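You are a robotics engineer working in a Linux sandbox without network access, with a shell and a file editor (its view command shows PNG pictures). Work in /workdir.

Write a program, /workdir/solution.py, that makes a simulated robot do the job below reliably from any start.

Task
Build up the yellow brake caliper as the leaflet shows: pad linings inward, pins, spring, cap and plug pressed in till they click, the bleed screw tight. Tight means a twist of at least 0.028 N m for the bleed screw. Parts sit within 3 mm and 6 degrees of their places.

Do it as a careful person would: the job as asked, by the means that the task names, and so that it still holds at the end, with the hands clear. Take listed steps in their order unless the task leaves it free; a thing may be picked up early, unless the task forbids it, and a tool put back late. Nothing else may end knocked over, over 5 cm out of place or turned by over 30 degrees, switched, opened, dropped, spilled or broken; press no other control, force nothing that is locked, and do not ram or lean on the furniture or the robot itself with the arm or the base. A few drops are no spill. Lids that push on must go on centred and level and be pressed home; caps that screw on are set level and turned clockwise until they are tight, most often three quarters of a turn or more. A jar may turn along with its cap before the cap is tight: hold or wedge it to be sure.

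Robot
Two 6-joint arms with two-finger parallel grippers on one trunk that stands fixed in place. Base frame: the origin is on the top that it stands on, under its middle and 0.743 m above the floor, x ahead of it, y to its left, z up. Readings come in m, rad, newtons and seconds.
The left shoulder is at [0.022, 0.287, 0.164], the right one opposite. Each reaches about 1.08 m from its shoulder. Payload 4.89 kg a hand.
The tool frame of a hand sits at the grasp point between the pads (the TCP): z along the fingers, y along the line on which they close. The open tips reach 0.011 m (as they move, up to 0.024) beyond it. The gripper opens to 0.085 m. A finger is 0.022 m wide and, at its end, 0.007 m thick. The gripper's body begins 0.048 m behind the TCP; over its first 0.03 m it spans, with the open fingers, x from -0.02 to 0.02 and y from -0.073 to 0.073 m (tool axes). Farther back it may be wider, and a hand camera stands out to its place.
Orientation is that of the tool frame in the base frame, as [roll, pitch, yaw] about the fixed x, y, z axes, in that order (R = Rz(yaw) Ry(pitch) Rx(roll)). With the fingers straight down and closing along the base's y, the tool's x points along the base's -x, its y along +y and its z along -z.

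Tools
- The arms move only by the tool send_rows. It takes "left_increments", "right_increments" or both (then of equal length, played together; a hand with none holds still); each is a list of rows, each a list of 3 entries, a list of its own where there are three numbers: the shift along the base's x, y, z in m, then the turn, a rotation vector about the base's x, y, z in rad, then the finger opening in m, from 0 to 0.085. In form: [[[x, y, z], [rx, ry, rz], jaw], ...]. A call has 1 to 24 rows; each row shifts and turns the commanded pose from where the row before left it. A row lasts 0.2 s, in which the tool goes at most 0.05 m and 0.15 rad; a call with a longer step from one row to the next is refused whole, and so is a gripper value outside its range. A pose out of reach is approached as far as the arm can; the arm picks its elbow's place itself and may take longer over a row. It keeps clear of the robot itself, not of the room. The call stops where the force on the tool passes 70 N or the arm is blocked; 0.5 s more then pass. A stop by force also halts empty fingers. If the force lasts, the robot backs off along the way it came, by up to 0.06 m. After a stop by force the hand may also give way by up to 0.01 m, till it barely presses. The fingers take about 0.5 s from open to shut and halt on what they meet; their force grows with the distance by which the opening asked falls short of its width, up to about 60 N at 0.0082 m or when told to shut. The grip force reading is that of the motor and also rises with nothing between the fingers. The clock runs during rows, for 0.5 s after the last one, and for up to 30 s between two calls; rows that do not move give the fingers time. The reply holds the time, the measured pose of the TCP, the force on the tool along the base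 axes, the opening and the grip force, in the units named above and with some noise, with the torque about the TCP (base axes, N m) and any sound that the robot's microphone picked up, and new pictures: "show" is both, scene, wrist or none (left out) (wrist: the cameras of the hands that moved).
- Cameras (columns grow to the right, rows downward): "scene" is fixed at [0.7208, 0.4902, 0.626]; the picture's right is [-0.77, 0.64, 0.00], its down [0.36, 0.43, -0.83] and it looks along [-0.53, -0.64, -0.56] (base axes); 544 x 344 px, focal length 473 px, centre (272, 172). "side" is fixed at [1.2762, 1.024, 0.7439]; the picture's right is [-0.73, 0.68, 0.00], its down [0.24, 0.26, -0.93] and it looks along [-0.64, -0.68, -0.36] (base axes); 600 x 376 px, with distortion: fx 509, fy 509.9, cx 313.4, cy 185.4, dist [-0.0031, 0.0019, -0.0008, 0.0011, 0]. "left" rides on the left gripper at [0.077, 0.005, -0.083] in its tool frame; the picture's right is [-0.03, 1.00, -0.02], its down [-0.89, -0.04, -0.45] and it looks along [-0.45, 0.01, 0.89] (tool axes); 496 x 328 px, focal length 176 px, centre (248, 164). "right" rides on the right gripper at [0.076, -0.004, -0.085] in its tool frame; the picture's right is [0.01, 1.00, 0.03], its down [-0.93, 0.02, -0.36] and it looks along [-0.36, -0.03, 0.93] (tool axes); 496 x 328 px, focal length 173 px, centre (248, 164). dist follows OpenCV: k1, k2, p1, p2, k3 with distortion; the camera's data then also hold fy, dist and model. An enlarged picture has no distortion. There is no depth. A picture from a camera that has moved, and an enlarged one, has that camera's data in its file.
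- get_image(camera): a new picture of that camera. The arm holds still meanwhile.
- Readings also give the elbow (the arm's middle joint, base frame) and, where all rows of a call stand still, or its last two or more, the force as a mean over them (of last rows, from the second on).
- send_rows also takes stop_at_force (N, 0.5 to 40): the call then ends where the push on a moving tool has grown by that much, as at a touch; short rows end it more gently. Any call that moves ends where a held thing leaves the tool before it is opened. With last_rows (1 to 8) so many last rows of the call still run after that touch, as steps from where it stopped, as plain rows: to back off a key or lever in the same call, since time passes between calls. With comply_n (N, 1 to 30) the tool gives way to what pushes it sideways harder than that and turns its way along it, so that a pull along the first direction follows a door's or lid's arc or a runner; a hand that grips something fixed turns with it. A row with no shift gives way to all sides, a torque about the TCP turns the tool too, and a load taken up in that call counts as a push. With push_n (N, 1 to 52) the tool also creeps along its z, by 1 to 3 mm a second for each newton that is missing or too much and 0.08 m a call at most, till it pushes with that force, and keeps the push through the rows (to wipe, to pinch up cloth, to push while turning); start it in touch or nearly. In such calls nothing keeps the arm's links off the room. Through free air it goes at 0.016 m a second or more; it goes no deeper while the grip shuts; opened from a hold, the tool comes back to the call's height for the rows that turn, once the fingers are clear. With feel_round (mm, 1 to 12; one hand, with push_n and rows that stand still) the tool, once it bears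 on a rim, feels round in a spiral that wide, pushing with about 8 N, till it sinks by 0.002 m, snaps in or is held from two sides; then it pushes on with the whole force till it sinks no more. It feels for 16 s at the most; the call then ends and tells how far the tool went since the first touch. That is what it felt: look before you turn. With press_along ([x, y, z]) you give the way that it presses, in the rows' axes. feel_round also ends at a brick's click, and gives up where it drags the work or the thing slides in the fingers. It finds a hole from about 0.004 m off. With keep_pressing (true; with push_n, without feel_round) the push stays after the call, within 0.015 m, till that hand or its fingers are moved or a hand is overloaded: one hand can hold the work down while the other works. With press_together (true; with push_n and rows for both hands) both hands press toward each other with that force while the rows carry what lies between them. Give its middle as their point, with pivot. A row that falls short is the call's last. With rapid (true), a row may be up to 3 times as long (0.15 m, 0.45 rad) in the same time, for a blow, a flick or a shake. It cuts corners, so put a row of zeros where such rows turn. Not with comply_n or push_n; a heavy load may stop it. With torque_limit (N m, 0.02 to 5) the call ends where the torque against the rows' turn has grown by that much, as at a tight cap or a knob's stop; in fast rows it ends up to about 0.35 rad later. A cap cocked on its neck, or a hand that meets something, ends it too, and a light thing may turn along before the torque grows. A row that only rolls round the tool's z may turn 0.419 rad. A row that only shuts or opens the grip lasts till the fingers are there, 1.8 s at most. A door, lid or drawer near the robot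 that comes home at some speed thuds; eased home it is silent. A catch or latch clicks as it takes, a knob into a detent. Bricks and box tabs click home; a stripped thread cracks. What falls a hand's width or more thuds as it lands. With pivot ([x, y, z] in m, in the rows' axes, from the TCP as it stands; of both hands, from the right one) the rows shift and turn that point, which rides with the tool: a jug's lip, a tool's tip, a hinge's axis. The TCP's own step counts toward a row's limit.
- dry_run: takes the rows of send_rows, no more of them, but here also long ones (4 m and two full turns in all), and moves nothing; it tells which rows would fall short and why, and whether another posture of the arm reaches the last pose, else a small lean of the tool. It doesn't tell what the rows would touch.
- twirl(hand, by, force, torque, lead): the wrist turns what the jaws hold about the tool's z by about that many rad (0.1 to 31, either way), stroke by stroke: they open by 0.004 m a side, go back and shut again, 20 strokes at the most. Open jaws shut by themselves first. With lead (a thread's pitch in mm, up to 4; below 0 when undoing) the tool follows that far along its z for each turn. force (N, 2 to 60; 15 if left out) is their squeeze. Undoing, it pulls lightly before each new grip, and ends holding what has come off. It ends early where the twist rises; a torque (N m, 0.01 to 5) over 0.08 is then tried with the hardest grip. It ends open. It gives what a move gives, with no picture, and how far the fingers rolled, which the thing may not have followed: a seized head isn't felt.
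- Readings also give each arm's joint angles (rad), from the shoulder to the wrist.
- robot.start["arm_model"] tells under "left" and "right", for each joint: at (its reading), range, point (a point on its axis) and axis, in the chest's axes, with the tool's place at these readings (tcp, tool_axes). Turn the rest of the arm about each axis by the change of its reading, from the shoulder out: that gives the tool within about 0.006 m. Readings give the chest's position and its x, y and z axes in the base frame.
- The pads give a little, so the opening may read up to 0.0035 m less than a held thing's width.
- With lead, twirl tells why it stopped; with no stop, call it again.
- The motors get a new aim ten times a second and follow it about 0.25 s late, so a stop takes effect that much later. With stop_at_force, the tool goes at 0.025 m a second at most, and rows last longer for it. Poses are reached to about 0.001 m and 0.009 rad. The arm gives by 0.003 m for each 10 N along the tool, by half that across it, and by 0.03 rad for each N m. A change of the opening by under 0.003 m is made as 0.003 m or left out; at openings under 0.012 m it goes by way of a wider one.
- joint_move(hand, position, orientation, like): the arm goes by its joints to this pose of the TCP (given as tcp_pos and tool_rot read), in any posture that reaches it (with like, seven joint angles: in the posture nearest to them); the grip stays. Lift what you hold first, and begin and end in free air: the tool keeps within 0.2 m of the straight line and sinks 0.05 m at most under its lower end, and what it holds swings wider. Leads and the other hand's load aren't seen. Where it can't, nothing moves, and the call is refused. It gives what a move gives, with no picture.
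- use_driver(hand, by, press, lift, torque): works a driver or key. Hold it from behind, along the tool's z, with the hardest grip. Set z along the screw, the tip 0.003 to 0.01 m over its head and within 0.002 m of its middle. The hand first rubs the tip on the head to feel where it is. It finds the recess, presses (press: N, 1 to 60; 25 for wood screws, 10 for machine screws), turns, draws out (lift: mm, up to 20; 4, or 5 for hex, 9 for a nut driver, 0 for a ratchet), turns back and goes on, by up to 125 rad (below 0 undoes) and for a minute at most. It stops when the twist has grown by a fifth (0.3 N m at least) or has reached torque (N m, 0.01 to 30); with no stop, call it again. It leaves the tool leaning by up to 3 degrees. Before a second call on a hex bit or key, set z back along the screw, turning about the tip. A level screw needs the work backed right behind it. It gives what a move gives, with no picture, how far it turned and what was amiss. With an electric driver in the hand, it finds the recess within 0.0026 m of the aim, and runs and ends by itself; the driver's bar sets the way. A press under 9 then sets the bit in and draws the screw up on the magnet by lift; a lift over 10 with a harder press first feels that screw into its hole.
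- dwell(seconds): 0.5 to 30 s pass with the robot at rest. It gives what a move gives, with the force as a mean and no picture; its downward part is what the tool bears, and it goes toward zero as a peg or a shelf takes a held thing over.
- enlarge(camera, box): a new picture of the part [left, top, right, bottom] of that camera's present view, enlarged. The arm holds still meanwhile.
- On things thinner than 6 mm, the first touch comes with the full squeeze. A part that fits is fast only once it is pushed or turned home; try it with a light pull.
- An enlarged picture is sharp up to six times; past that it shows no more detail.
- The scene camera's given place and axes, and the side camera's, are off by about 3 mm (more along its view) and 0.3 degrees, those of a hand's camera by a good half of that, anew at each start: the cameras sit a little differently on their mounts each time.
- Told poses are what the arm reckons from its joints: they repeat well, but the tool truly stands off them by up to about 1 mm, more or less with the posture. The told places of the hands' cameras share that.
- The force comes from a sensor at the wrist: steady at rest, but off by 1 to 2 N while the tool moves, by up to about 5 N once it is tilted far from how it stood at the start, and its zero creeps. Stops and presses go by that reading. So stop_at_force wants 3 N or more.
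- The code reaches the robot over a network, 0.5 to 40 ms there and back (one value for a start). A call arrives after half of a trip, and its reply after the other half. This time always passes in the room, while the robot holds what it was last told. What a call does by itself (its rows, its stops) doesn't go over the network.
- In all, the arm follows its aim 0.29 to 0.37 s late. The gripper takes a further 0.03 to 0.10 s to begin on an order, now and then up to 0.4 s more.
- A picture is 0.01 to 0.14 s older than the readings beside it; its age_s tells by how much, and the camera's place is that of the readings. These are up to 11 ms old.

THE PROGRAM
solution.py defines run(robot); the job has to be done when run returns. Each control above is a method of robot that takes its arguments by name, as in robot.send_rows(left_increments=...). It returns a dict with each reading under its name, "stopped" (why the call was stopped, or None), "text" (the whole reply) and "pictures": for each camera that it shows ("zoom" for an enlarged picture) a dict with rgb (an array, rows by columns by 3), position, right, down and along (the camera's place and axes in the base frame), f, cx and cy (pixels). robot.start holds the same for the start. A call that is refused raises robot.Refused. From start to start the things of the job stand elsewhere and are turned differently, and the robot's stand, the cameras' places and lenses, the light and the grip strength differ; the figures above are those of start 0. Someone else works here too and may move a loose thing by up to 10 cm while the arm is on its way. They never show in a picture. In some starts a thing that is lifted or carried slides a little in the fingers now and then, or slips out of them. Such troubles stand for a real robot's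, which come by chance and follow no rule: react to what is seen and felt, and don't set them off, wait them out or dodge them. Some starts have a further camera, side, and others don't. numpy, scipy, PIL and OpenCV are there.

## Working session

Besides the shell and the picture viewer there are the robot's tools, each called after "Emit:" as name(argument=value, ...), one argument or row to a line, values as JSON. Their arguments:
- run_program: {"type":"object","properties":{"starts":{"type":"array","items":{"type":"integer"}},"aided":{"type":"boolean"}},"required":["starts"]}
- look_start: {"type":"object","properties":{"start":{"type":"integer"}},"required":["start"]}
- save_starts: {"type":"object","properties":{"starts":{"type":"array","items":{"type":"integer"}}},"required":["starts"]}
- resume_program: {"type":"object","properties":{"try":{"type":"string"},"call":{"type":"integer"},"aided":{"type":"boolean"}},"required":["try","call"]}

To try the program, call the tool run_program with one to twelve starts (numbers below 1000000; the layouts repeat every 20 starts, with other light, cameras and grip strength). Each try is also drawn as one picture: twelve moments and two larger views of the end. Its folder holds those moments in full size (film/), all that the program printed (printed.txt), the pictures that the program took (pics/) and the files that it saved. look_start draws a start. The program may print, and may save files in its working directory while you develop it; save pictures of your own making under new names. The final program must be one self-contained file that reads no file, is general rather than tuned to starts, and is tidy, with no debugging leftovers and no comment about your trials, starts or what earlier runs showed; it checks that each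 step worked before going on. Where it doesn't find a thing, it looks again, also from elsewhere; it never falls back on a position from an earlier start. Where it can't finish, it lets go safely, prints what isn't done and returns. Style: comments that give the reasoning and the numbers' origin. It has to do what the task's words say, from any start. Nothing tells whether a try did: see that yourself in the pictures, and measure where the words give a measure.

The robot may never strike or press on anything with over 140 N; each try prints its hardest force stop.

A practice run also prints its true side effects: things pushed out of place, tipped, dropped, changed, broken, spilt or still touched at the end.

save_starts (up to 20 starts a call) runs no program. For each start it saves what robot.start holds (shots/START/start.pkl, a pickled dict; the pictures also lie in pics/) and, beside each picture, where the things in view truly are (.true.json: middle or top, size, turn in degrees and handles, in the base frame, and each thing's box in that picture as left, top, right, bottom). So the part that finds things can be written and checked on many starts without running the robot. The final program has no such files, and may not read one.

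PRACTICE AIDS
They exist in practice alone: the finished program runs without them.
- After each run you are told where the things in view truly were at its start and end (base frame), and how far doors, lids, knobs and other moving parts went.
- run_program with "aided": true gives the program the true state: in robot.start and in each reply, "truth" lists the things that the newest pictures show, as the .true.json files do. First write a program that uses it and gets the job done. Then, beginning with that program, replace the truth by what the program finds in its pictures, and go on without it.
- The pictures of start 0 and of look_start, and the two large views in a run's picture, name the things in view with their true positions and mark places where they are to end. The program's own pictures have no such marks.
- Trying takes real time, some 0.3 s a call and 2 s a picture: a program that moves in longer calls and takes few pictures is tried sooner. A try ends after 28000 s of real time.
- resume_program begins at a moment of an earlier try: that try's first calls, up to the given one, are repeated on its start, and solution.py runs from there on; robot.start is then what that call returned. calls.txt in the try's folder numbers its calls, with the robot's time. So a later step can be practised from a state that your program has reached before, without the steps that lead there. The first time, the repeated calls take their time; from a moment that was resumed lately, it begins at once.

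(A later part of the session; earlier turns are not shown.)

View /workdir/runs/068_start410/film.png

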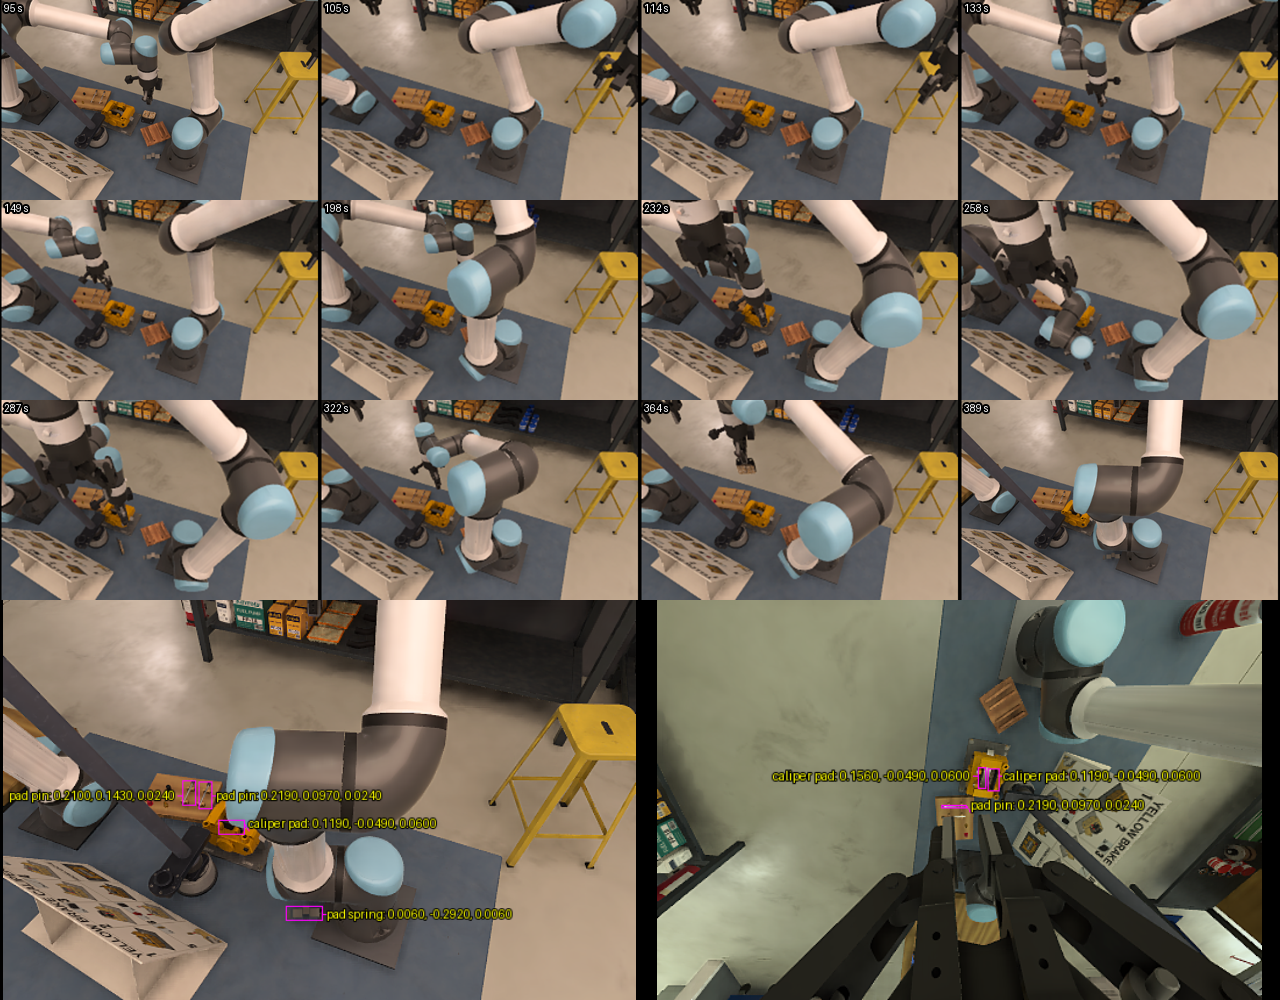

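Emit:
run_program(
  starts=[412,413,414,415,416,417,418,419,420,421,422,423],
)

```text
start 412: the program ran to its end; ended at 535 s after 422 calls; force stops 0; side effects: none; picture: runs/069_start412/film.png
truly, at the start (base frame, m): caliper pad middle [0.526, -0.31, 0.046], turned 82.0 degrees; caliper pad middle [0.459, -0.301, 0.046], turned 82.0 degrees; pad pin middle [0.496, 0.098, 0.029], turned 117.0 degrees; pad pin middle [0.474, 0.14, 0.029], turned 117.0 degrees; pad spring middle [0.332, -0.318, 0.01], turned 81.0 degrees; bleed screw middle [0.409, 0.16, 0.021], turned 135.0 degrees; dust cap middle [0.47, 0.167, 0.023], turned -22.0 degrees; inlet plug middle [0.386, 0.203, 0.018], turned 63.0 degrees; pad rack middle [0.493, -0.305, 0.011], turned 82.0 degrees; small parts block middle [0.458, 0.159, 0.013], turned 117.0 degrees
truly, at the end (base frame, m): caliper pad middle [0.454, -0.091, 0.065], turned 96.0 degrees; caliper pad middle [0.492, -0.086, 0.065], turned -84.0 degrees; pad pin middle [0.482, -0.111, 0.093], turned 96.0 degrees; pad pin middle [0.477, -0.065, 0.093], turned 96.0 degrees; pad spring middle [0.473, -0.089, 0.103], turned 96.0 degrees; bleed screw middle [0.424, -0.04, 0.104], turned -133.0 degrees; dust cap middle [0.424, -0.04, 0.116], turned -43.0 degrees; inlet plug middle [0.435, -0.147, 0.101], turned 43.0 degrees
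spring: it is no longer where it was seen

start 413: the program ran to its end; ended at 723 s after 592 calls; force stops 0; side effects: none; picture: runs/069_start413/film.png
truly, at the start (base frame, m): caliper pad middle [0.17, 0.236, 0.042], turned 77.0 degrees; caliper pad middle [0.235, 0.222, 0.042], turned 77.0 degrees; pad pin middle [0.127, -0.155, 0.024], turned -126.0 degrees; pad pin middle [0.1, -0.194, 0.024], turned -126.0 degrees; pad spring middle [0.337, 0.197, 0.006], turned -103.0 degrees; brake cleaner can middle [0.629, 0.516, 0.093], turned -87.0 degrees; leaflet middle [0.404, -0.134, 0.117], turned -74.0 degrees
truly, at the end (base frame, m): caliper pad middle [0.157, 0.054, 0.061], turned -95.0 degrees; caliper pad middle [0.121, 0.056, 0.061], turned 85.0 degrees; pad pin middle [0.135, 0.078, 0.088], turned -94.0 degrees; pad pin middle [0.132, 0.032, 0.088], turned -94.0 degrees; pad spring middle [0.14, 0.055, 0.098], turned -95.0 degrees; bleed screw middle [0.179, -0.002, 0.099], turned -60.0 degrees; dust cap middle [0.179, -0.002, 0.111], turned 102.0 degrees; inlet plug middle [0.188, 0.104, 0.096], turned 81.0 degrees

start 414: the program ran to its end; ended at 597 s after 438 calls; force stops 0; side effects: none; picture: runs/069_start414/film.png
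truly, at the start (base frame, m): caliper pad middle [0.523, -0.248, 0.049], turned 66.0 degrees; caliper pad middle [0.462, -0.221, 0.049], turned 66.0 degrees; pad pin middle [0.419, 0.177, 0.031], turned 60.0 degrees; pad pin middle [0.443, 0.218, 0.031], turned 60.0 degrees; pad spring middle [0.378, -0.22, 0.013], turned 101.0 degrees; bleed screw middle [0.424, 0.284, 0.023], turned -19.0 degrees; dust cap middle [0.494, 0.238, 0.026], turned 46.0 degrees; inlet plug middle [0.448, 0.325, 0.021], turned 86.0 degrees; pad rack middle [0.493, -0.235, 0.014], turned 66.0 degrees; small parts block middle [0.45, 0.242, 0.016], turned 60.0 degrees
truly, at the end (base frame, m): caliper pad middle [0.487, -0.026, 0.068], turned -88.0 degrees; caliper pad middle [0.449, -0.027, 0.068], turned 92.0 degrees; pad pin middle [0.476, -0.048, 0.095], turned 92.0 degrees; pad pin middle [0.474, -0.003, 0.095], turned 92.0 degrees; pad spring middle [0.469, -0.026, 0.105], turned 92.0 degrees; bleed screw middle [0.423, 0.026, 0.106], turned 168.0 degrees; dust cap middle [0.423, 0.026, 0.118], turned 35.0 degrees; inlet plug middle [0.427, -0.081, 0.103], turned 57.0 degrees

start 415: the program ran to its end; ended at 563 s after 426 calls; force stops 0; side effects: none; picture: runs/069_start415/film.png
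truly, at the start (base frame, m): caliper pad middle [0.393, -0.305, 0.05], turned 78.0 degrees; caliper pad middle [0.327, -0.291, 0.05], turned 78.0 degrees; pad pin middle [0.404, 0.104, 0.032], turned 60.0 degrees; pad pin middle [0.428, 0.146, 0.032], turned 60.0 degrees; pad spring middle [0.227, -0.276, 0.013], turned 74.0 degrees; bleed screw middle [0.41, 0.213, 0.024], turned 74.0 degrees; dust cap middle [0.462, 0.183, 0.027], turned -84.0 degrees; inlet plug middle [0.434, 0.255, 0.021], turned -110.0 degrees; small parts block middle [0.436, 0.17, 0.016], turned 60.0 degrees; pad rack middle [0.36, -0.298, 0.014], turned 78.0 degrees; leaflet middle [0.208, 0.006, 0.127], turned 89.0 degrees
truly, at the end (base frame, m): caliper pad middle [0.391, -0.114, 0.069], turned 89.0 degrees; caliper pad middle [0.429, -0.115, 0.069], turned -91.0 degrees; pad pin middle [0.416, -0.138, 0.097], turned 89.0 degrees; pad pin middle [0.417, -0.091, 0.097], turned 89.0 degrees; pad spring middle [0.41, -0.115, 0.107], turned 89.0 degrees; bleed screw middle [0.366, -0.059, 0.108], turned -117.0 degrees; dust cap middle [0.366, -0.059, 0.12], turned -113.0 degrees; inlet plug middle [0.365, -0.168, 0.105], turned -170.0 degrees

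start 416: the program ran to its end; ended at 577 s after 431 calls; force stops 0; side effects: none; picture: runs/069_start416/film.png
truly, at the start (base frame, m): caliper pad middle [0.461, -0.414, 0.044], turned 76.0 degrees; caliper pad middle [0.394, -0.397, 0.044], turned 76.0 degrees; pad pin middle [0.508, 0.031, 0.026], turned 62.0 degrees; pad pin middle [0.531, 0.074, 0.026], turned 62.0 degrees; pad spring middle [0.293, -0.36, 0.007], turned 102.0 degrees; bleed screw middle [0.51, 0.142, 0.018], turned -51.0 degrees; dust cap middle [0.555, 0.09, 0.021], turned 157.0 degrees; inlet plug middle [0.534, 0.185, 0.015], turned 0.0 degrees; pad rack middle [0.428, -0.406, 0.008], turned 76.0 degrees; small parts block middle [0.537, 0.099, 0.01], turned 62.0 degrees; leaflet middle [0.217, -0.005, 0.129], turned 75.0 degrees
truly, at the end (base frame, m): caliper pad middle [0.47, -0.151, 0.064], turned 83.0 degrees; caliper pad middle [0.507, -0.156, 0.064], turned -96.0 degrees; pad pin middle [0.492, -0.177, 0.092], turned 83.0 degrees; pad pin middle [0.498, -0.13, 0.092], turned 83.0 degrees; pad spring middle [0.489, -0.153, 0.102], turned 83.0 degrees; bleed screw middle [0.451, -0.093, 0.103], turned -88.0 degrees; dust cap middle [0.451, -0.093, 0.116], turned 150.0 degrees; inlet plug middle [0.437, -0.202, 0.1], turned -39.0 degrees

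start 417: the program ran to its end; ended at 523 s after 416 calls; force stops 0; side effects: none; picture: runs/069_start417/film.png
truly, at the start (base frame, m): caliper pad middle [0.534, -0.303, 0.047], turned 113.0 degrees; caliper pad middle [0.473, -0.328, 0.047], turned 113.0 degrees; pad pin middle [0.524, 0.083, 0.029], turned 121.0 degrees; pad pin middle [0.5, 0.123, 0.029], turned 121.0 degrees; pad spring middle [0.271, -0.294, 0.011], turned 126.0 degrees; bleed screw middle [0.435, 0.139, 0.022], turned 71.0 degrees; dust cap middle [0.495, 0.155, 0.024], turned -11.0 degrees; inlet plug middle [0.411, 0.179, 0.019], turned -136.0 degrees; pad rack middle [0.503, -0.316, 0.012], turned 113.0 degrees; small parts block middle [0.483, 0.14, 0.014], turned 121.0 degrees
truly, at the end (base frame, m): caliper pad middle [0.453, -0.094, 0.065], turned 95.0 degrees; caliper pad middle [0.49, -0.091, 0.065], turned -85.0 degrees; pad pin middle [0.479, -0.115, 0.092], turned 94.0 degrees; pad pin middle [0.475, -0.07, 0.092], turned 94.0 degrees; pad spring middle [0.471, -0.093, 0.102], turned 95.0 degrees; bleed screw middle [0.424, -0.044, 0.103], turned 130.0 degrees; dust cap middle [0.424, -0.044, 0.115], turned -34.0 degrees; inlet plug middle [0.433, -0.149, 0.1], turned -163.0 degrees

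start 418: the program ran to its end; ended at 558 s after 446 calls; force stops 0; side effects: none; picture: runs/069_start418/film.png
truly, at the start (base frame, m): caliper pad middle [0.525, -0.376, 0.04], turned -81.0 degrees; caliper pad middle [0.46, -0.386, 0.04], turned -81.0 degrees; pad pin middle [0.546, 0.103, 0.023], turned 75.0 degrees; pad pin middle [0.558, 0.148, 0.023], turned 75.0 degrees; pad spring middle [0.332, -0.355, 0.005], turned 94.0 degrees; bleed screw middle [0.524, 0.206, 0.015], turned -67.0 degrees; dust cap middle [0.595, 0.198, 0.018], turned -100.0 degrees; inlet plug middle [0.537, 0.251, 0.013], turned -65.0 degrees; pad rack middle [0.493, -0.38, 0.006], turned 99.0 degrees; leaflet middle [0.299, -0.012, 0.12], turned 80.0 degrees; small parts block middle [0.559, 0.172, 0.008], turned 75.0 degrees
truly, at the end (base frame, m): caliper pad middle [0.516, -0.149, 0.059], turned -94.0 degrees; caliper pad middle [0.481, -0.147, 0.059], turned 87.0 degrees; pad pin middle [0.503, -0.171, 0.086], turned 86.0 degrees; pad pin middle [0.507, -0.126, 0.086], turned 86.0 degrees; pad spring middle [0.498, -0.148, 0.095], turned 86.0 degrees; bleed screw middle [0.459, -0.093, 0.096], turned 33.0 degrees; dust cap middle [0.459, -0.093, 0.108], turned -116.0 degrees; inlet plug middle [0.452, -0.197, 0.094], turned -94.0 degrees
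front pad: stopped in row 5 (right hand): the held thing left the tool; the commanded pose is now the measured one
front pad: stopped in row 5 (right hand): the held thing left the tool; the commanded pose is now the measured one

start 419: the program ran to its end; ended at 624 s after 494 calls; force stops 0; side effects: none; picture: runs/069_start419/film.png
truly, at the start (base frame, m): caliper pad middle [0.123, 0.279, 0.046], turned 81.0 degrees; caliper pad middle [0.189, 0.269, 0.046], turned 81.0 degrees; pad pin middle [0.115, -0.146, 0.028], turned -126.0 degrees; pad pin middle [0.088, -0.185, 0.028], turned -126.0 degrees; pad spring middle [0.263, 0.106, 0.01], turned -94.0 degrees; inlet plug middle [0.072, -0.29, 0.018], turned 130.0 degrees; leaflet middle [0.423, -0.178, 0.131], turned -110.0 degrees; brake cleaner can middle [0.643, 0.477, 0.111], turned -88.0 degrees; pad rack middle [0.155, 0.276, 0.012], turned -99.0 degrees
truly, at the end (base frame, m): caliper pad middle [0.122, 0.032, 0.065], turned 84.0 degrees; caliper pad middle [0.159, 0.028, 0.065], turned -97.0 degrees; pad pin middle [0.131, 0.008, 0.092], turned -96.0 degrees; pad pin middle [0.137, 0.053, 0.092], turned -97.0 degrees; pad spring middle [0.14, 0.03, 0.101], turned -97.0 degrees; bleed screw middle [0.178, -0.027, 0.102], turned 90.0 degrees; dust cap middle [0.178, -0.027, 0.114], turned 89.0 degrees; inlet plug middle [0.189, 0.078, 0.1], turned 159.0 degrees

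start 420: the program ran to its end; ended at 455 s after 277 calls; force stops 0; side effects: none; picture: runs/069_start420/film.png
truly, at the start (base frame, m): caliper pad middle [0.265, -0.225, 0.045], turned -86.0 degrees; caliper pad middle [0.201, -0.229, 0.045], turned -86.0 degrees; pad pin middle [0.221, 0.107, 0.028], turned 101.0 degrees; pad pin middle [0.212, 0.152, 0.028], turned 101.0 degrees; pad spring middle [0.107, -0.207, 0.01], turned 99.0 degrees; bleed screw middle [0.157, 0.189, 0.02], turned -94.0 degrees; dust cap middle [0.242, 0.215, 0.023], turned 118.0 degrees; inlet plug middle [0.149, 0.234, 0.018], turned -12.0 degrees
truly, at the end (base frame, m): 
spring: stopped in row 8 (left hand): the held thing left the tool; the commanded pose is now the measured one
spring: neither hand has room to take it
spring: neither hand has room to take it
spring: neither hand has room to take it
Stopped: the spring could not be put in. Not fitted: spring, bleed screw, inlet plug, dust cap

start 421: the program ran to its end; ended at 674 s after 513 calls; force stops 0; side effects: none; picture: runs/069_start421/film.png
truly, at the start (base frame, m): caliper pad middle [0.505, -0.252, 0.044], turned 100.0 degrees; caliper pad middle [0.437, -0.264, 0.044], turned 100.0 degrees; pad pin middle [0.455, 0.154, 0.026], turned 91.0 degrees; pad pin middle [0.455, 0.203, 0.026], turned 91.0 degrees; pad spring middle [0.358, -0.312, 0.007], turned 87.0 degrees; bleed screw middle [0.404, 0.251, 0.018], turned 59.0 degrees; dust cap middle [0.471, 0.238, 0.021], turned 76.0 degrees; inlet plug middle [0.403, 0.3, 0.015], turned -172.0 degrees; pad rack middle [0.471, -0.258, 0.008], turned 100.0 degrees; small parts block middle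 [0.448, 0.227, 0.01], turned 91.0 degrees
truly, at the end (base frame, m): caliper pad middle [0.482, -0.054, 0.064], turned 97.0 degrees; caliper pad middle [0.521, -0.049, 0.064], turned -84.0 degrees; pad pin middle [0.505, -0.028, 0.092], turned 97.0 degrees; pad pin middle [0.51, -0.075, 0.092], turned 96.0 degrees; pad spring middle [0.502, -0.052, 0.102], turned 97.0 degrees; bleed screw middle [0.45, -0.003, 0.103], turned 13.0 degrees; dust cap middle [0.45, -0.003, 0.115], turned 68.0 degrees; inlet plug middle [0.463, -0.112, 0.1], turned 164.0 degrees
front pad: it snags on its way in

start 422: the program ran to its end; ended at 524 s after 413 calls; force stops 0; side effects: none; picture: runs/069_start422/film.png
truly, at the start (base frame, m): caliper pad middle [0.452, -0.355, 0.044], turned 127.0 degrees; caliper pad middle [0.399, -0.395, 0.044], turned 127.0 degrees; pad pin middle [0.564, 0.041, 0.026], turned 125.0 degrees; pad pin middle [0.537, 0.08, 0.026], turned 125.0 degrees; pad spring middle [0.376, -0.259, 0.008], turned 113.0 degrees; bleed screw middle [0.47, 0.092, 0.019], turned 55.0 degrees; dust cap middle [0.506, 0.131, 0.021], turned 46.0 degrees; inlet plug middle [0.443, 0.131, 0.016], turned 153.0 degrees; small parts block middle [0.519, 0.097, 0.011], turned 125.0 degrees; pad rack middle [0.426, -0.375, 0.009], turned 127.0 degrees; leaflet middle [0.175, -0.053, 0.12], turned 88.0 degrees
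truly, at the end (base frame, m): caliper pad middle [0.487, -0.152, 0.063], turned -89.0 degrees; caliper pad middle [0.449, -0.153, 0.063], turned 91.0 degrees; pad pin middle [0.474, -0.175, 0.09], turned 91.0 degrees; pad pin middle [0.474, -0.129, 0.09], turned 91.0 degrees; pad spring middle [0.468, -0.152, 0.1], turned 91.0 degrees; bleed screw middle [0.423, -0.1, 0.101], turned 162.0 degrees; dust cap middle [0.423, -0.1, 0.113], turned 17.0 degrees; inlet plug middle [0.425, -0.207, 0.098], turned 119.0 degrees

start 423: the program ran to its end; ended at 653 s after 509 calls; force stops 0; side effects: none; picture: runs/069_start423/film.png
truly, at the start (base frame, m): caliper pad middle [0.066, 0.225, 0.047], turned -52.0 degrees; caliper pad middle [0.12, 0.266, 0.047], turned -52.0 degrees; pad pin middle [0.129, -0.152, 0.029], turned -78.0 degrees; pad pin middle [0.139, -0.2, 0.029], turned -78.0 degrees; pad spring middle [0.265, 0.158, 0.01], turned -86.0 degrees; bleed screw middle [0.198, -0.237, 0.021], turned -24.0 degrees; dust cap middle [0.107, -0.25, 0.024], turned -46.0 degrees; inlet plug middle [0.208, -0.285, 0.018], turned -5.0 degrees; leaflet middle [0.494, 0.128, 0.13], turned -103.0 degrees
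truly, at the end (base frame, m): caliper pad middle [0.151, 0.053, 0.066], turned -85.0 degrees; caliper pad middle [0.113, 0.049, 0.066], turned 95.0 degrees; pad pin middle [0.129, 0.027, 0.094], turned -85.0 degrees; pad pin middle [0.124, 0.073, 0.094], turned -85.0 degrees; pad spring middle [0.132, 0.051, 0.104], turned -85.0 degrees; bleed screw middle [0.182, 0.0, 0.105], turned -67.0 degrees; dust cap middle [0.182, 0.0, 0.118], turned -40.0 degrees; inlet plug middle [0.172, 0.109, 0.102], turned 18.0 degrees
```

View /workdir/runs/069_start420/film.png

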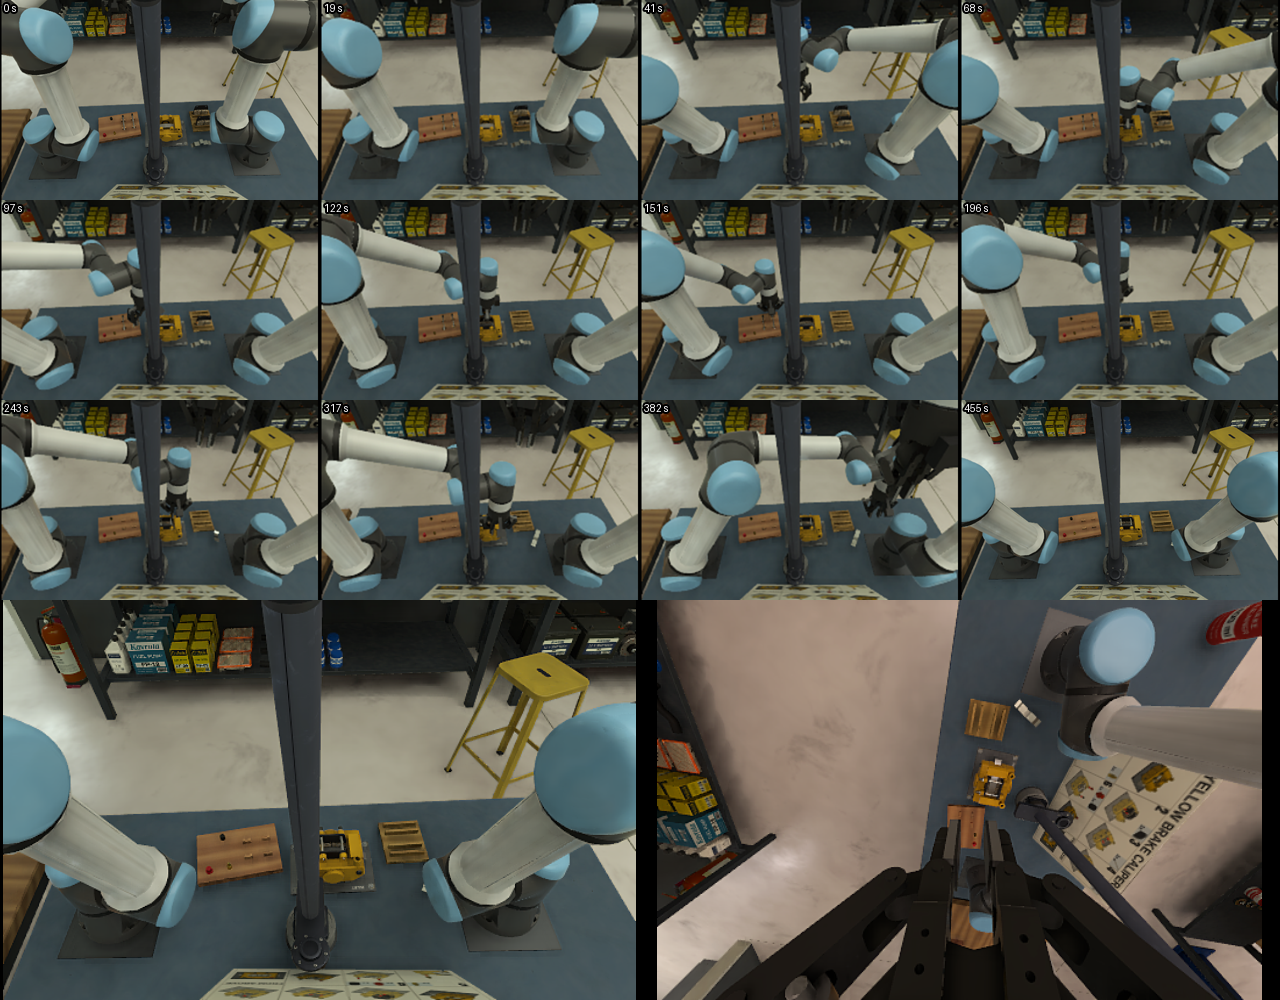

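```bash
cd /workdir && ls runs/069_start420 runs/069_start420/pics | tail -40; grep -n "left the tool" runs/069_start420/calls.txt | cut -c1-200; tail -62 runs/069_start420/calls.txt | cut -c1-110
```

```text
256_zoom.json
256_zoom.png
259_zoom.json
259_zoom.png
263_zoom.json
263_zoom.png
264_zoom.json
264_zoom.png
268_zoom.json
268_zoom.png
273_zoom.json
273_zoom.png
276_zoom.json
276_zoom.png
277_zoom.json
277_zoom.png
281_zoom.json
281_zoom.png
284_zoom.json
284_zoom.png
288_zoom.json
288_zoom.png
289_zoom.json
289_zoom.png
292_zoom.json
292_zoom.png
296_zoom.json
296_zoom.png
299_zoom.json
299_zoom.png
300_zoom.json
300_zoom.png
301_zoom.json
301_zoom.png
303_zoom.json
303_zoom.png
306_zoom.json
306_zoom.png
309_zoom.json
309_zoom.png
216 274.8 s enlarge
217 280.9 s dry_run
218 282.7 s send_rows
219 282.7 s enlarge
220 287.7 s enlarge
221 299.8 s enlarge
222 302.6 s enlarge
223 306.1 s dry_run
224 308.2 s send_rows
225 308.2 s enlarge
226 308.7 s dry_run
227 310.3 s send_rows
228 310.4 s enlarge
229 315.0 s dry_run
230 317.2 s send_rows
231 317.3 s enlarge
232 321.5 s enlarge
233 333.6 s dry_run
234 335.6 s send_rows
235 335.6 s enlarge
236 336.0 s dry_run
237 339.2 s send_rows
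238 339.3 s dry_run
239 340.9 s send_rows
240 340.9 s enlarge
241 350.4 s dry_run
242 351.6 s send_rows
243 351.6 s enlarge
244 356.1 s enlarge
245 369.1 s dry_run
246 370.4 s send_rows
247 370.4 s enlarge
248 370.8 s dry_run
249 372.4 s send_rows
250 372.4 s enlarge
251 381.6 s dry_run
252 382.8 s send_rows
253 382.8 s enlarge
254 387.5 s enlarge
255 399.9 s dry_run
256 401.1 s send_rows
257 401.2 s enlarge
258 401.7 s dry_run
259 403.1 s send_rows
260 403.1 s enlarge
261 407.1 s dry_run
262 408.7 s send_rows
263 408.7 s enlarge
264 413.2 s enlarge
265 425.4 s enlarge
266 428.3 s enlarge
267 431.4 s dry_run
268 433.0 s send_rows
269 433.0 s enlarge
270 433.4 s dry_run
271 434.8 s send_rows
272 434.9 s enlarge
273 443.9 s dry_run
274 449.3 s send_rows
275 450.1 s send_rows
276 450.2 s dry_run
277 454.8 s send_rows
```

```bash
cd /workdir && python - <<'EOF'
import cv2,numpy as np,json
d='runs/069_start420/pics/'
ims=[]
for n in (249,250,253,256,259,263,264,268,273,300,306,309):
    im=cv2.imread(d+f'{n}_zoom.png')
    if im is None: im=np.zeros((10,10,3),np.uint8)
    k=320/max(im.shape[:2]); im=cv2.resize(im,None,fx=k,fy=k); o=np.zeros((320,320,3),np.uint8); o[:im.shape[0],:im.shape[1]]=im[:320,:320]
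    cv2.putText(o,str(n),(4,310),0,0.6,(255,0,255),2); ims.append(o)
cv2.imwrite('v/m.png',np.vstack([np.hstack(ims[i:i+4]) for i in (0,4,8)]))
EOF
sed -n 185,216p runs/069_start420/calls.txt | cut -c1-80 | tr '\n' ';'; cat src/h_room.py; cat dev/debug.py
```

```text
185 229.8 s dry_run;186 231.0 s send_rows;187 231.1 s dry_run;188 232.7 s send_rows;189 232.7 s enlarge;190 233.0 s dry_run;191 234.0 s send_rows;192 235.6 s send_rows;193 236.4 s send_rows;194 237.2 s send_rows;195 238.4 s send_rows;196 239.4 s send_rows;197 241.1 s send_rows;198 241.2 s dry_run;199 243.3 s send_rows;200 244.1 s send_rows;201 245.5 s send_rows;202 246.2 s dry_run;203 247.4 s send_rows;204 247.4 s enlarge;205 247.5 s enlarge;206 247.7 s enlarge;207 247.7 s enlarge;208 252.9 s enlarge;209 264.7 s enlarge;210 267.4 s enlarge;211 271.0 s dry_run;212 272.8 s send_rows;213 272.9 s enlarge;214 273.4 s dry_run;215 274.8 s send_rows;216 274.8 s enlarge;# ---------------------------------------------------------------------------------------------
# Getting about: room for the arms, and ways through it
# ---------------------------------------------------------------------------------------------

ROOM_WANTED = 0.02       # round the arms, and round the fingers while they travel
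ROOM_AT_WORK = 1.5 * MM  # round the fingers at a part or a seat


class Room:
    """The free space between things, the bench top, the mast and the other arm's balls."""

    def __init__(self, things, bench, balls):
        self.tree = cKDTree(np.vstack([9 * Z] + [thing.pose.out(points) for thing in things
                                                 for points in (thing.shape.skin, thing.shape.corners)]))
        self.bench, self.balls = bench, np.vstack([MAST, balls])

    def gaps(self, balls):
        to_things = self.tree.query(balls[:, :3], distance_upper_bound=0.12)[0]
        return np.minimum(np.minimum(to_things, balls[:, 2] - self.bench) - balls[:, 3],
                          gaps_between(balls, self.balls))

    def around(self, posture, jaw, at_fingers=ROOM_WANTED):
        """1 if the arm has all the room wanted, 0 if it touches."""
        if not posture.reached:
            return -9.0
        balls = hand_balls(round(jaw, 3))
        wanted = np.interp(balls[:, 2], [-0.09, -0.02], [ROOM_WANTED, at_fingers])
        shoulder, upper_arm, *rest = posture.arm
        hand = posture.carried(balls)
        hand_gaps = np.minimum(self.gaps(hand), gaps_between(hand, np.vstack([shoulder, upper_arm])))
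        return min(1.0, (hand_gaps / wanted).min(), self.gaps(np.vstack([upper_arm, *rest])).min() / ROOM_WANTED)

    def for_jaws(self, tool, wide, shut):
        """The same for the pads as they shut, by their exact shape."""
        near = self.tree.data[[0] + self.tree.query_ball_point(tool.p, 0.04)]
        return min(1.0, jaws_sweep(wide, shut).clearance(tool.into(near)) / ROOM_AT_WORK)

    def along(self, hand, path, jaw, load):
        """The room at each pose of a path: for the arm, and for its load (balls in the tool frame)."""
        postures = [Posture(hand, pose) for pose in path]
        return np.array([(self.around(posture, jaw),
                          self.gaps(posture.carried(load)).min(initial=ROOM_WANTED) / ROOM_WANTED)
                         for posture in postures])

    def way(self, hand, start, goal, jaw, load, reaches):
        """The poses on the way from one to another that has the most room for the least detour: up,
        across and down, if need be by a bow out to the front. Only close to an end that is tight
        itself may it be tight. Returns None if there is no such way that the arm also reaches."""
        at_ends = self.along(hand, [start, goal], jaw, load)
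        # Clear within 0.1 m of the ends; an arm that stands too near to something may take longer.
        leeway = np.array([[0.3 if at_ends[0, 0] < -0.2 else 0.1, 0.1], [0.1, 0.1]])
        # A bow may lead out over the bench's edge, so it counts for more with something in the hand.
        detours = sorted((rise + bow * (3 if len(load) else 1), bow, rise)
                         for bow in (0, 0.08, 0.2) for rise in (0, 0.04, 0.1, 0.16, 0.24, 0.32, 0.42))
        best_worth, best = -math.inf, None
        for detour, bow, rise in detours:
            if at_ends[1, 0] < -0.2 or best_worth > at_ends.min(0).mean() + 1 - detour:
                break
            level = min(start.p[2], goal.p[2]) + rise
            first, last = (pose.shifted(max(0, level - pose.p[2]) * Z) for pose in (start, goal))
            corners = [first, first.shifted(bow * X), last.shifted(bow * X), last]
            across = [pose for a, b in zip(corners, corners[1:]) for pose in swung(hand, a, b)] or [last]
            up, down = swung(hand, start, first), swung(hand, last, goal)
            path = up + across + down
            room = self.along(hand, path, jaw, load)
            apart = np.array([[norm((pose.p - end.p)[:2]) + 0.05 * norm(pose.R - end.R) for end in (start, goal)]
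                              for pose in path])
            needed = (at_ends - 0.2 + apart[..., None] / leeway).min(1).clip(None, 0.2)
            worth = room.min(0).mean() + room[len(up):len(up + across)].min() - detour
            if worth > best_worth and np.all(room > needed) and reaches(hand, path):
                best_worth, best = worth, path + [goal]
        return best


def swung(hand, start, goal):
    """Tool poses, about a row apart, between two. Swing and roll change evenly, so the wrist turns
    the way round that its joint allows."""
    first, last = bearings(hand, start), bearings(hand, goal)
    leans = [turn_between(np.eye(3), held_out(hand, *at).R.T @ pose.R) for at, pose in ((first, start), (last, goal))]
    swing, _, _, roll = last - first
    count = math.ceil(max(1.2 * norm(goal.p - start.p) / ROW_SHIFT,
                          (abs(swing - roll) + norm(leans[1] - leans[0])) / ROW_TURN) - 1e-3)
    return [held_out(hand, *(first + t * (last - first))) @ Pose(ZERO, turn((1 - t) * leans[0] + t * leans[1]))
            for t in np.linspace(0, 1, count + 1)[1:]]


def parked(hand, swing):
    """An arm folded up high, over all that stands on the bench and over the other arm's wrist."""
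    return held_out(hand, swing, 0.27, 0.6, -1.5)


# ---- development only: records pictures, calls and fits ----
import pickle, time, traceback
_LOG=open('trace.txt','w'); _SHOTS=[]; _FITS=[]; _T0=time.time(); _RIG=[]
def say(*a):
    print('%6.1f'%(_RIG[0].readings['clock'] if _RIG else 0),*a,file=_LOG,flush=True)
def _pp(p): return f"{(p.p*1000).round(1).tolist()} {(Rotation.from_matrix(p.R).as_euler('xyz')/DEG).round(1).tolist()} s{p.s:.3f}"
_NAMES={id(v):k for k,v in list(globals().items()) if isinstance(v,Shape)}
_si=Shot.__init__
def _shot_init(self,camera,picture,readings):
    _si(self,camera,picture,readings)
    if _RIG and any(picture is p for p in _RIG[0].pictures.values()): return
    self.n=len(_SHOTS); q=dict(picture); q['rgb']=f'shot{self.n}.png'; cv2.imwrite(q['rgb'],np.asarray(picture['rgb'],np.uint8))
    _SHOTS.append(dict(q,cam=camera.name,read={k:v for k,v in readings.items() if k not in('pictures','text','truth','arm_model')}))
Shot.__init__=_shot_init
_ri=Rig.__init__
def _rig_init(self,robot):
    _ri(self,robot); _RIG.append(self)
Rig.__init__=_rig_init
_fit=fit
def fit(body,shots,doubts,reaches,others=(),calibrate=False,hinge=None):
    before=body.pose; m=_fit(body,shots,doubts,reaches,others,calibrate,hinge)
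    name=_NAMES.get(id(body.shape),'?'); caller=traceback.extract_stack(limit=2)[0].name
    _FITS.append(dict(shape=name,pose=(body.pose.p,body.pose.R,body.pose.s),before=(before.p,before.R,before.s),hand=body.hand,shots=[s.n for s in shots],cams=[(s.pose.p,s.pose.R) for s in shots],match=m,caller=caller,
        others=[(_NAMES.get(id(o.shape)),(o.pose.p,o.pose.R,o.pose.s),o.hand) for o in others if o is not body]))
    say(f' fit#{len(_FITS)-1} {caller} {name} {_pp(body.pose)} d{((body.pose.p-before.p)*1000).round(1).tolist()} m{m:.2f} n{body.points}',[s.camera.name[:2]+str(s.n) for s in shots])
    return m
_call=Rig.call; _N=[0,None]
def _rig_call(self,control,**a):
    r=_call(self,control,**a); l=self.readings; _N[0]+=1
    h=a.get('hand') or next((k.split('_')[0] for k in a if k.endswith('increments')),_N[-1] or 'left'); _N[1:]=[h]
    st=[f.name for f in traceback.extract_stack(limit=7)[:-1] if f.name not in('move','shift','stay')][-2:]
    say(*st,h[0],len(a.get(h+'_increments',[])),{k:v for k,v in a.items() if not k.endswith('increments') and k!='hand'} or '',(np.array(l[h+'_tcp_pos'])*1000).round(1).tolist(),'F',self.force(h).round(1).tolist(),'gap',round(self.gap(h)*1000,1),l[h+'_gripper_force'],*(['T',l[h+'_torque'][2],'j',l[h+'_joint angles'][-1]] if 'tighten' in st else []),
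        {k:v for k,v in l.items() if not k.startswith(('left_','right_','chest','stopped in')) and v and 'joints allow' not in k and k not in('clock','text','pictures','truth','arm_model','stops so far')} or '')
    return r
Rig.call=_rig_call
_way=Room.way
def _room_way(self,hand,start,goal,jaw,load,reaches):
    r=_way(self,hand,start,goal,jaw,load,reaches); say(' way',hand,bearings(hand,start).round(2),bearings(hand,goal).round(2),r and 'room %s top %.2f n %d'%(self.along(hand,r,jaw,load).min(0).round(2),max(p.p[2] for p in r),len(r))); return r
Room.way=_room_way
class _Spy:
    def __init__(s,r): s._r=r
    def __getattr__(s,k): return getattr(s._r,k)
    def dry_run(s,**a):
        r=s._r.dry_run(**a); b=[v for k,v in r.items() if 'fall short' in k]
        if b: say(' DRY',b[0][:400])
        return r
_cp=Job.choose_plan
def _choose_plan(self,part,begun):
    p=_cp(self,part,begun); say('PLAN',part.name,p.hand,'begun'*bool(begun),'REST'*bool(p.rest),'lean %.0f cost %.2f short %.3f'%(part.pose.lean/DEG,p.grip.cost,p.grip.short),[bearings(p.hand,t).round(2).tolist() for t in p.tools[:2]]); return p
Job.choose_plan=_choose_plan
_me=Job.measure
def _measure(self,part,hand):
    r=_me(self,part,hand); say('MEASURE',part.name,'fast'*bool(part.fast),((self.caliper.pose.into(part.pose.p)-part.seat.p)/MM).round(1),round(part.pose.lean/DEG,1)); return r
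Job.measure=_measure
_print=print
def print(*a,**k):
    _print(*a,**k)
    if not k: say('PRINT',*a)
_run=run
def run(robot):
    try: _run(_Spy(robot))
    except Exception: 
        say(traceback.format_exc()); print(traceback.format_exc()[-600:])
    pickle.dump((_SHOTS,_FITS),open('log.pkl','wb'))
    import resource; print('real %.0f s, cpu %.0f, %d pictures, %d MB'%(time.time()-_T0,time.process_time(),len(_SHOTS),resource.getrusage(0).ru_maxrss/1024))
```

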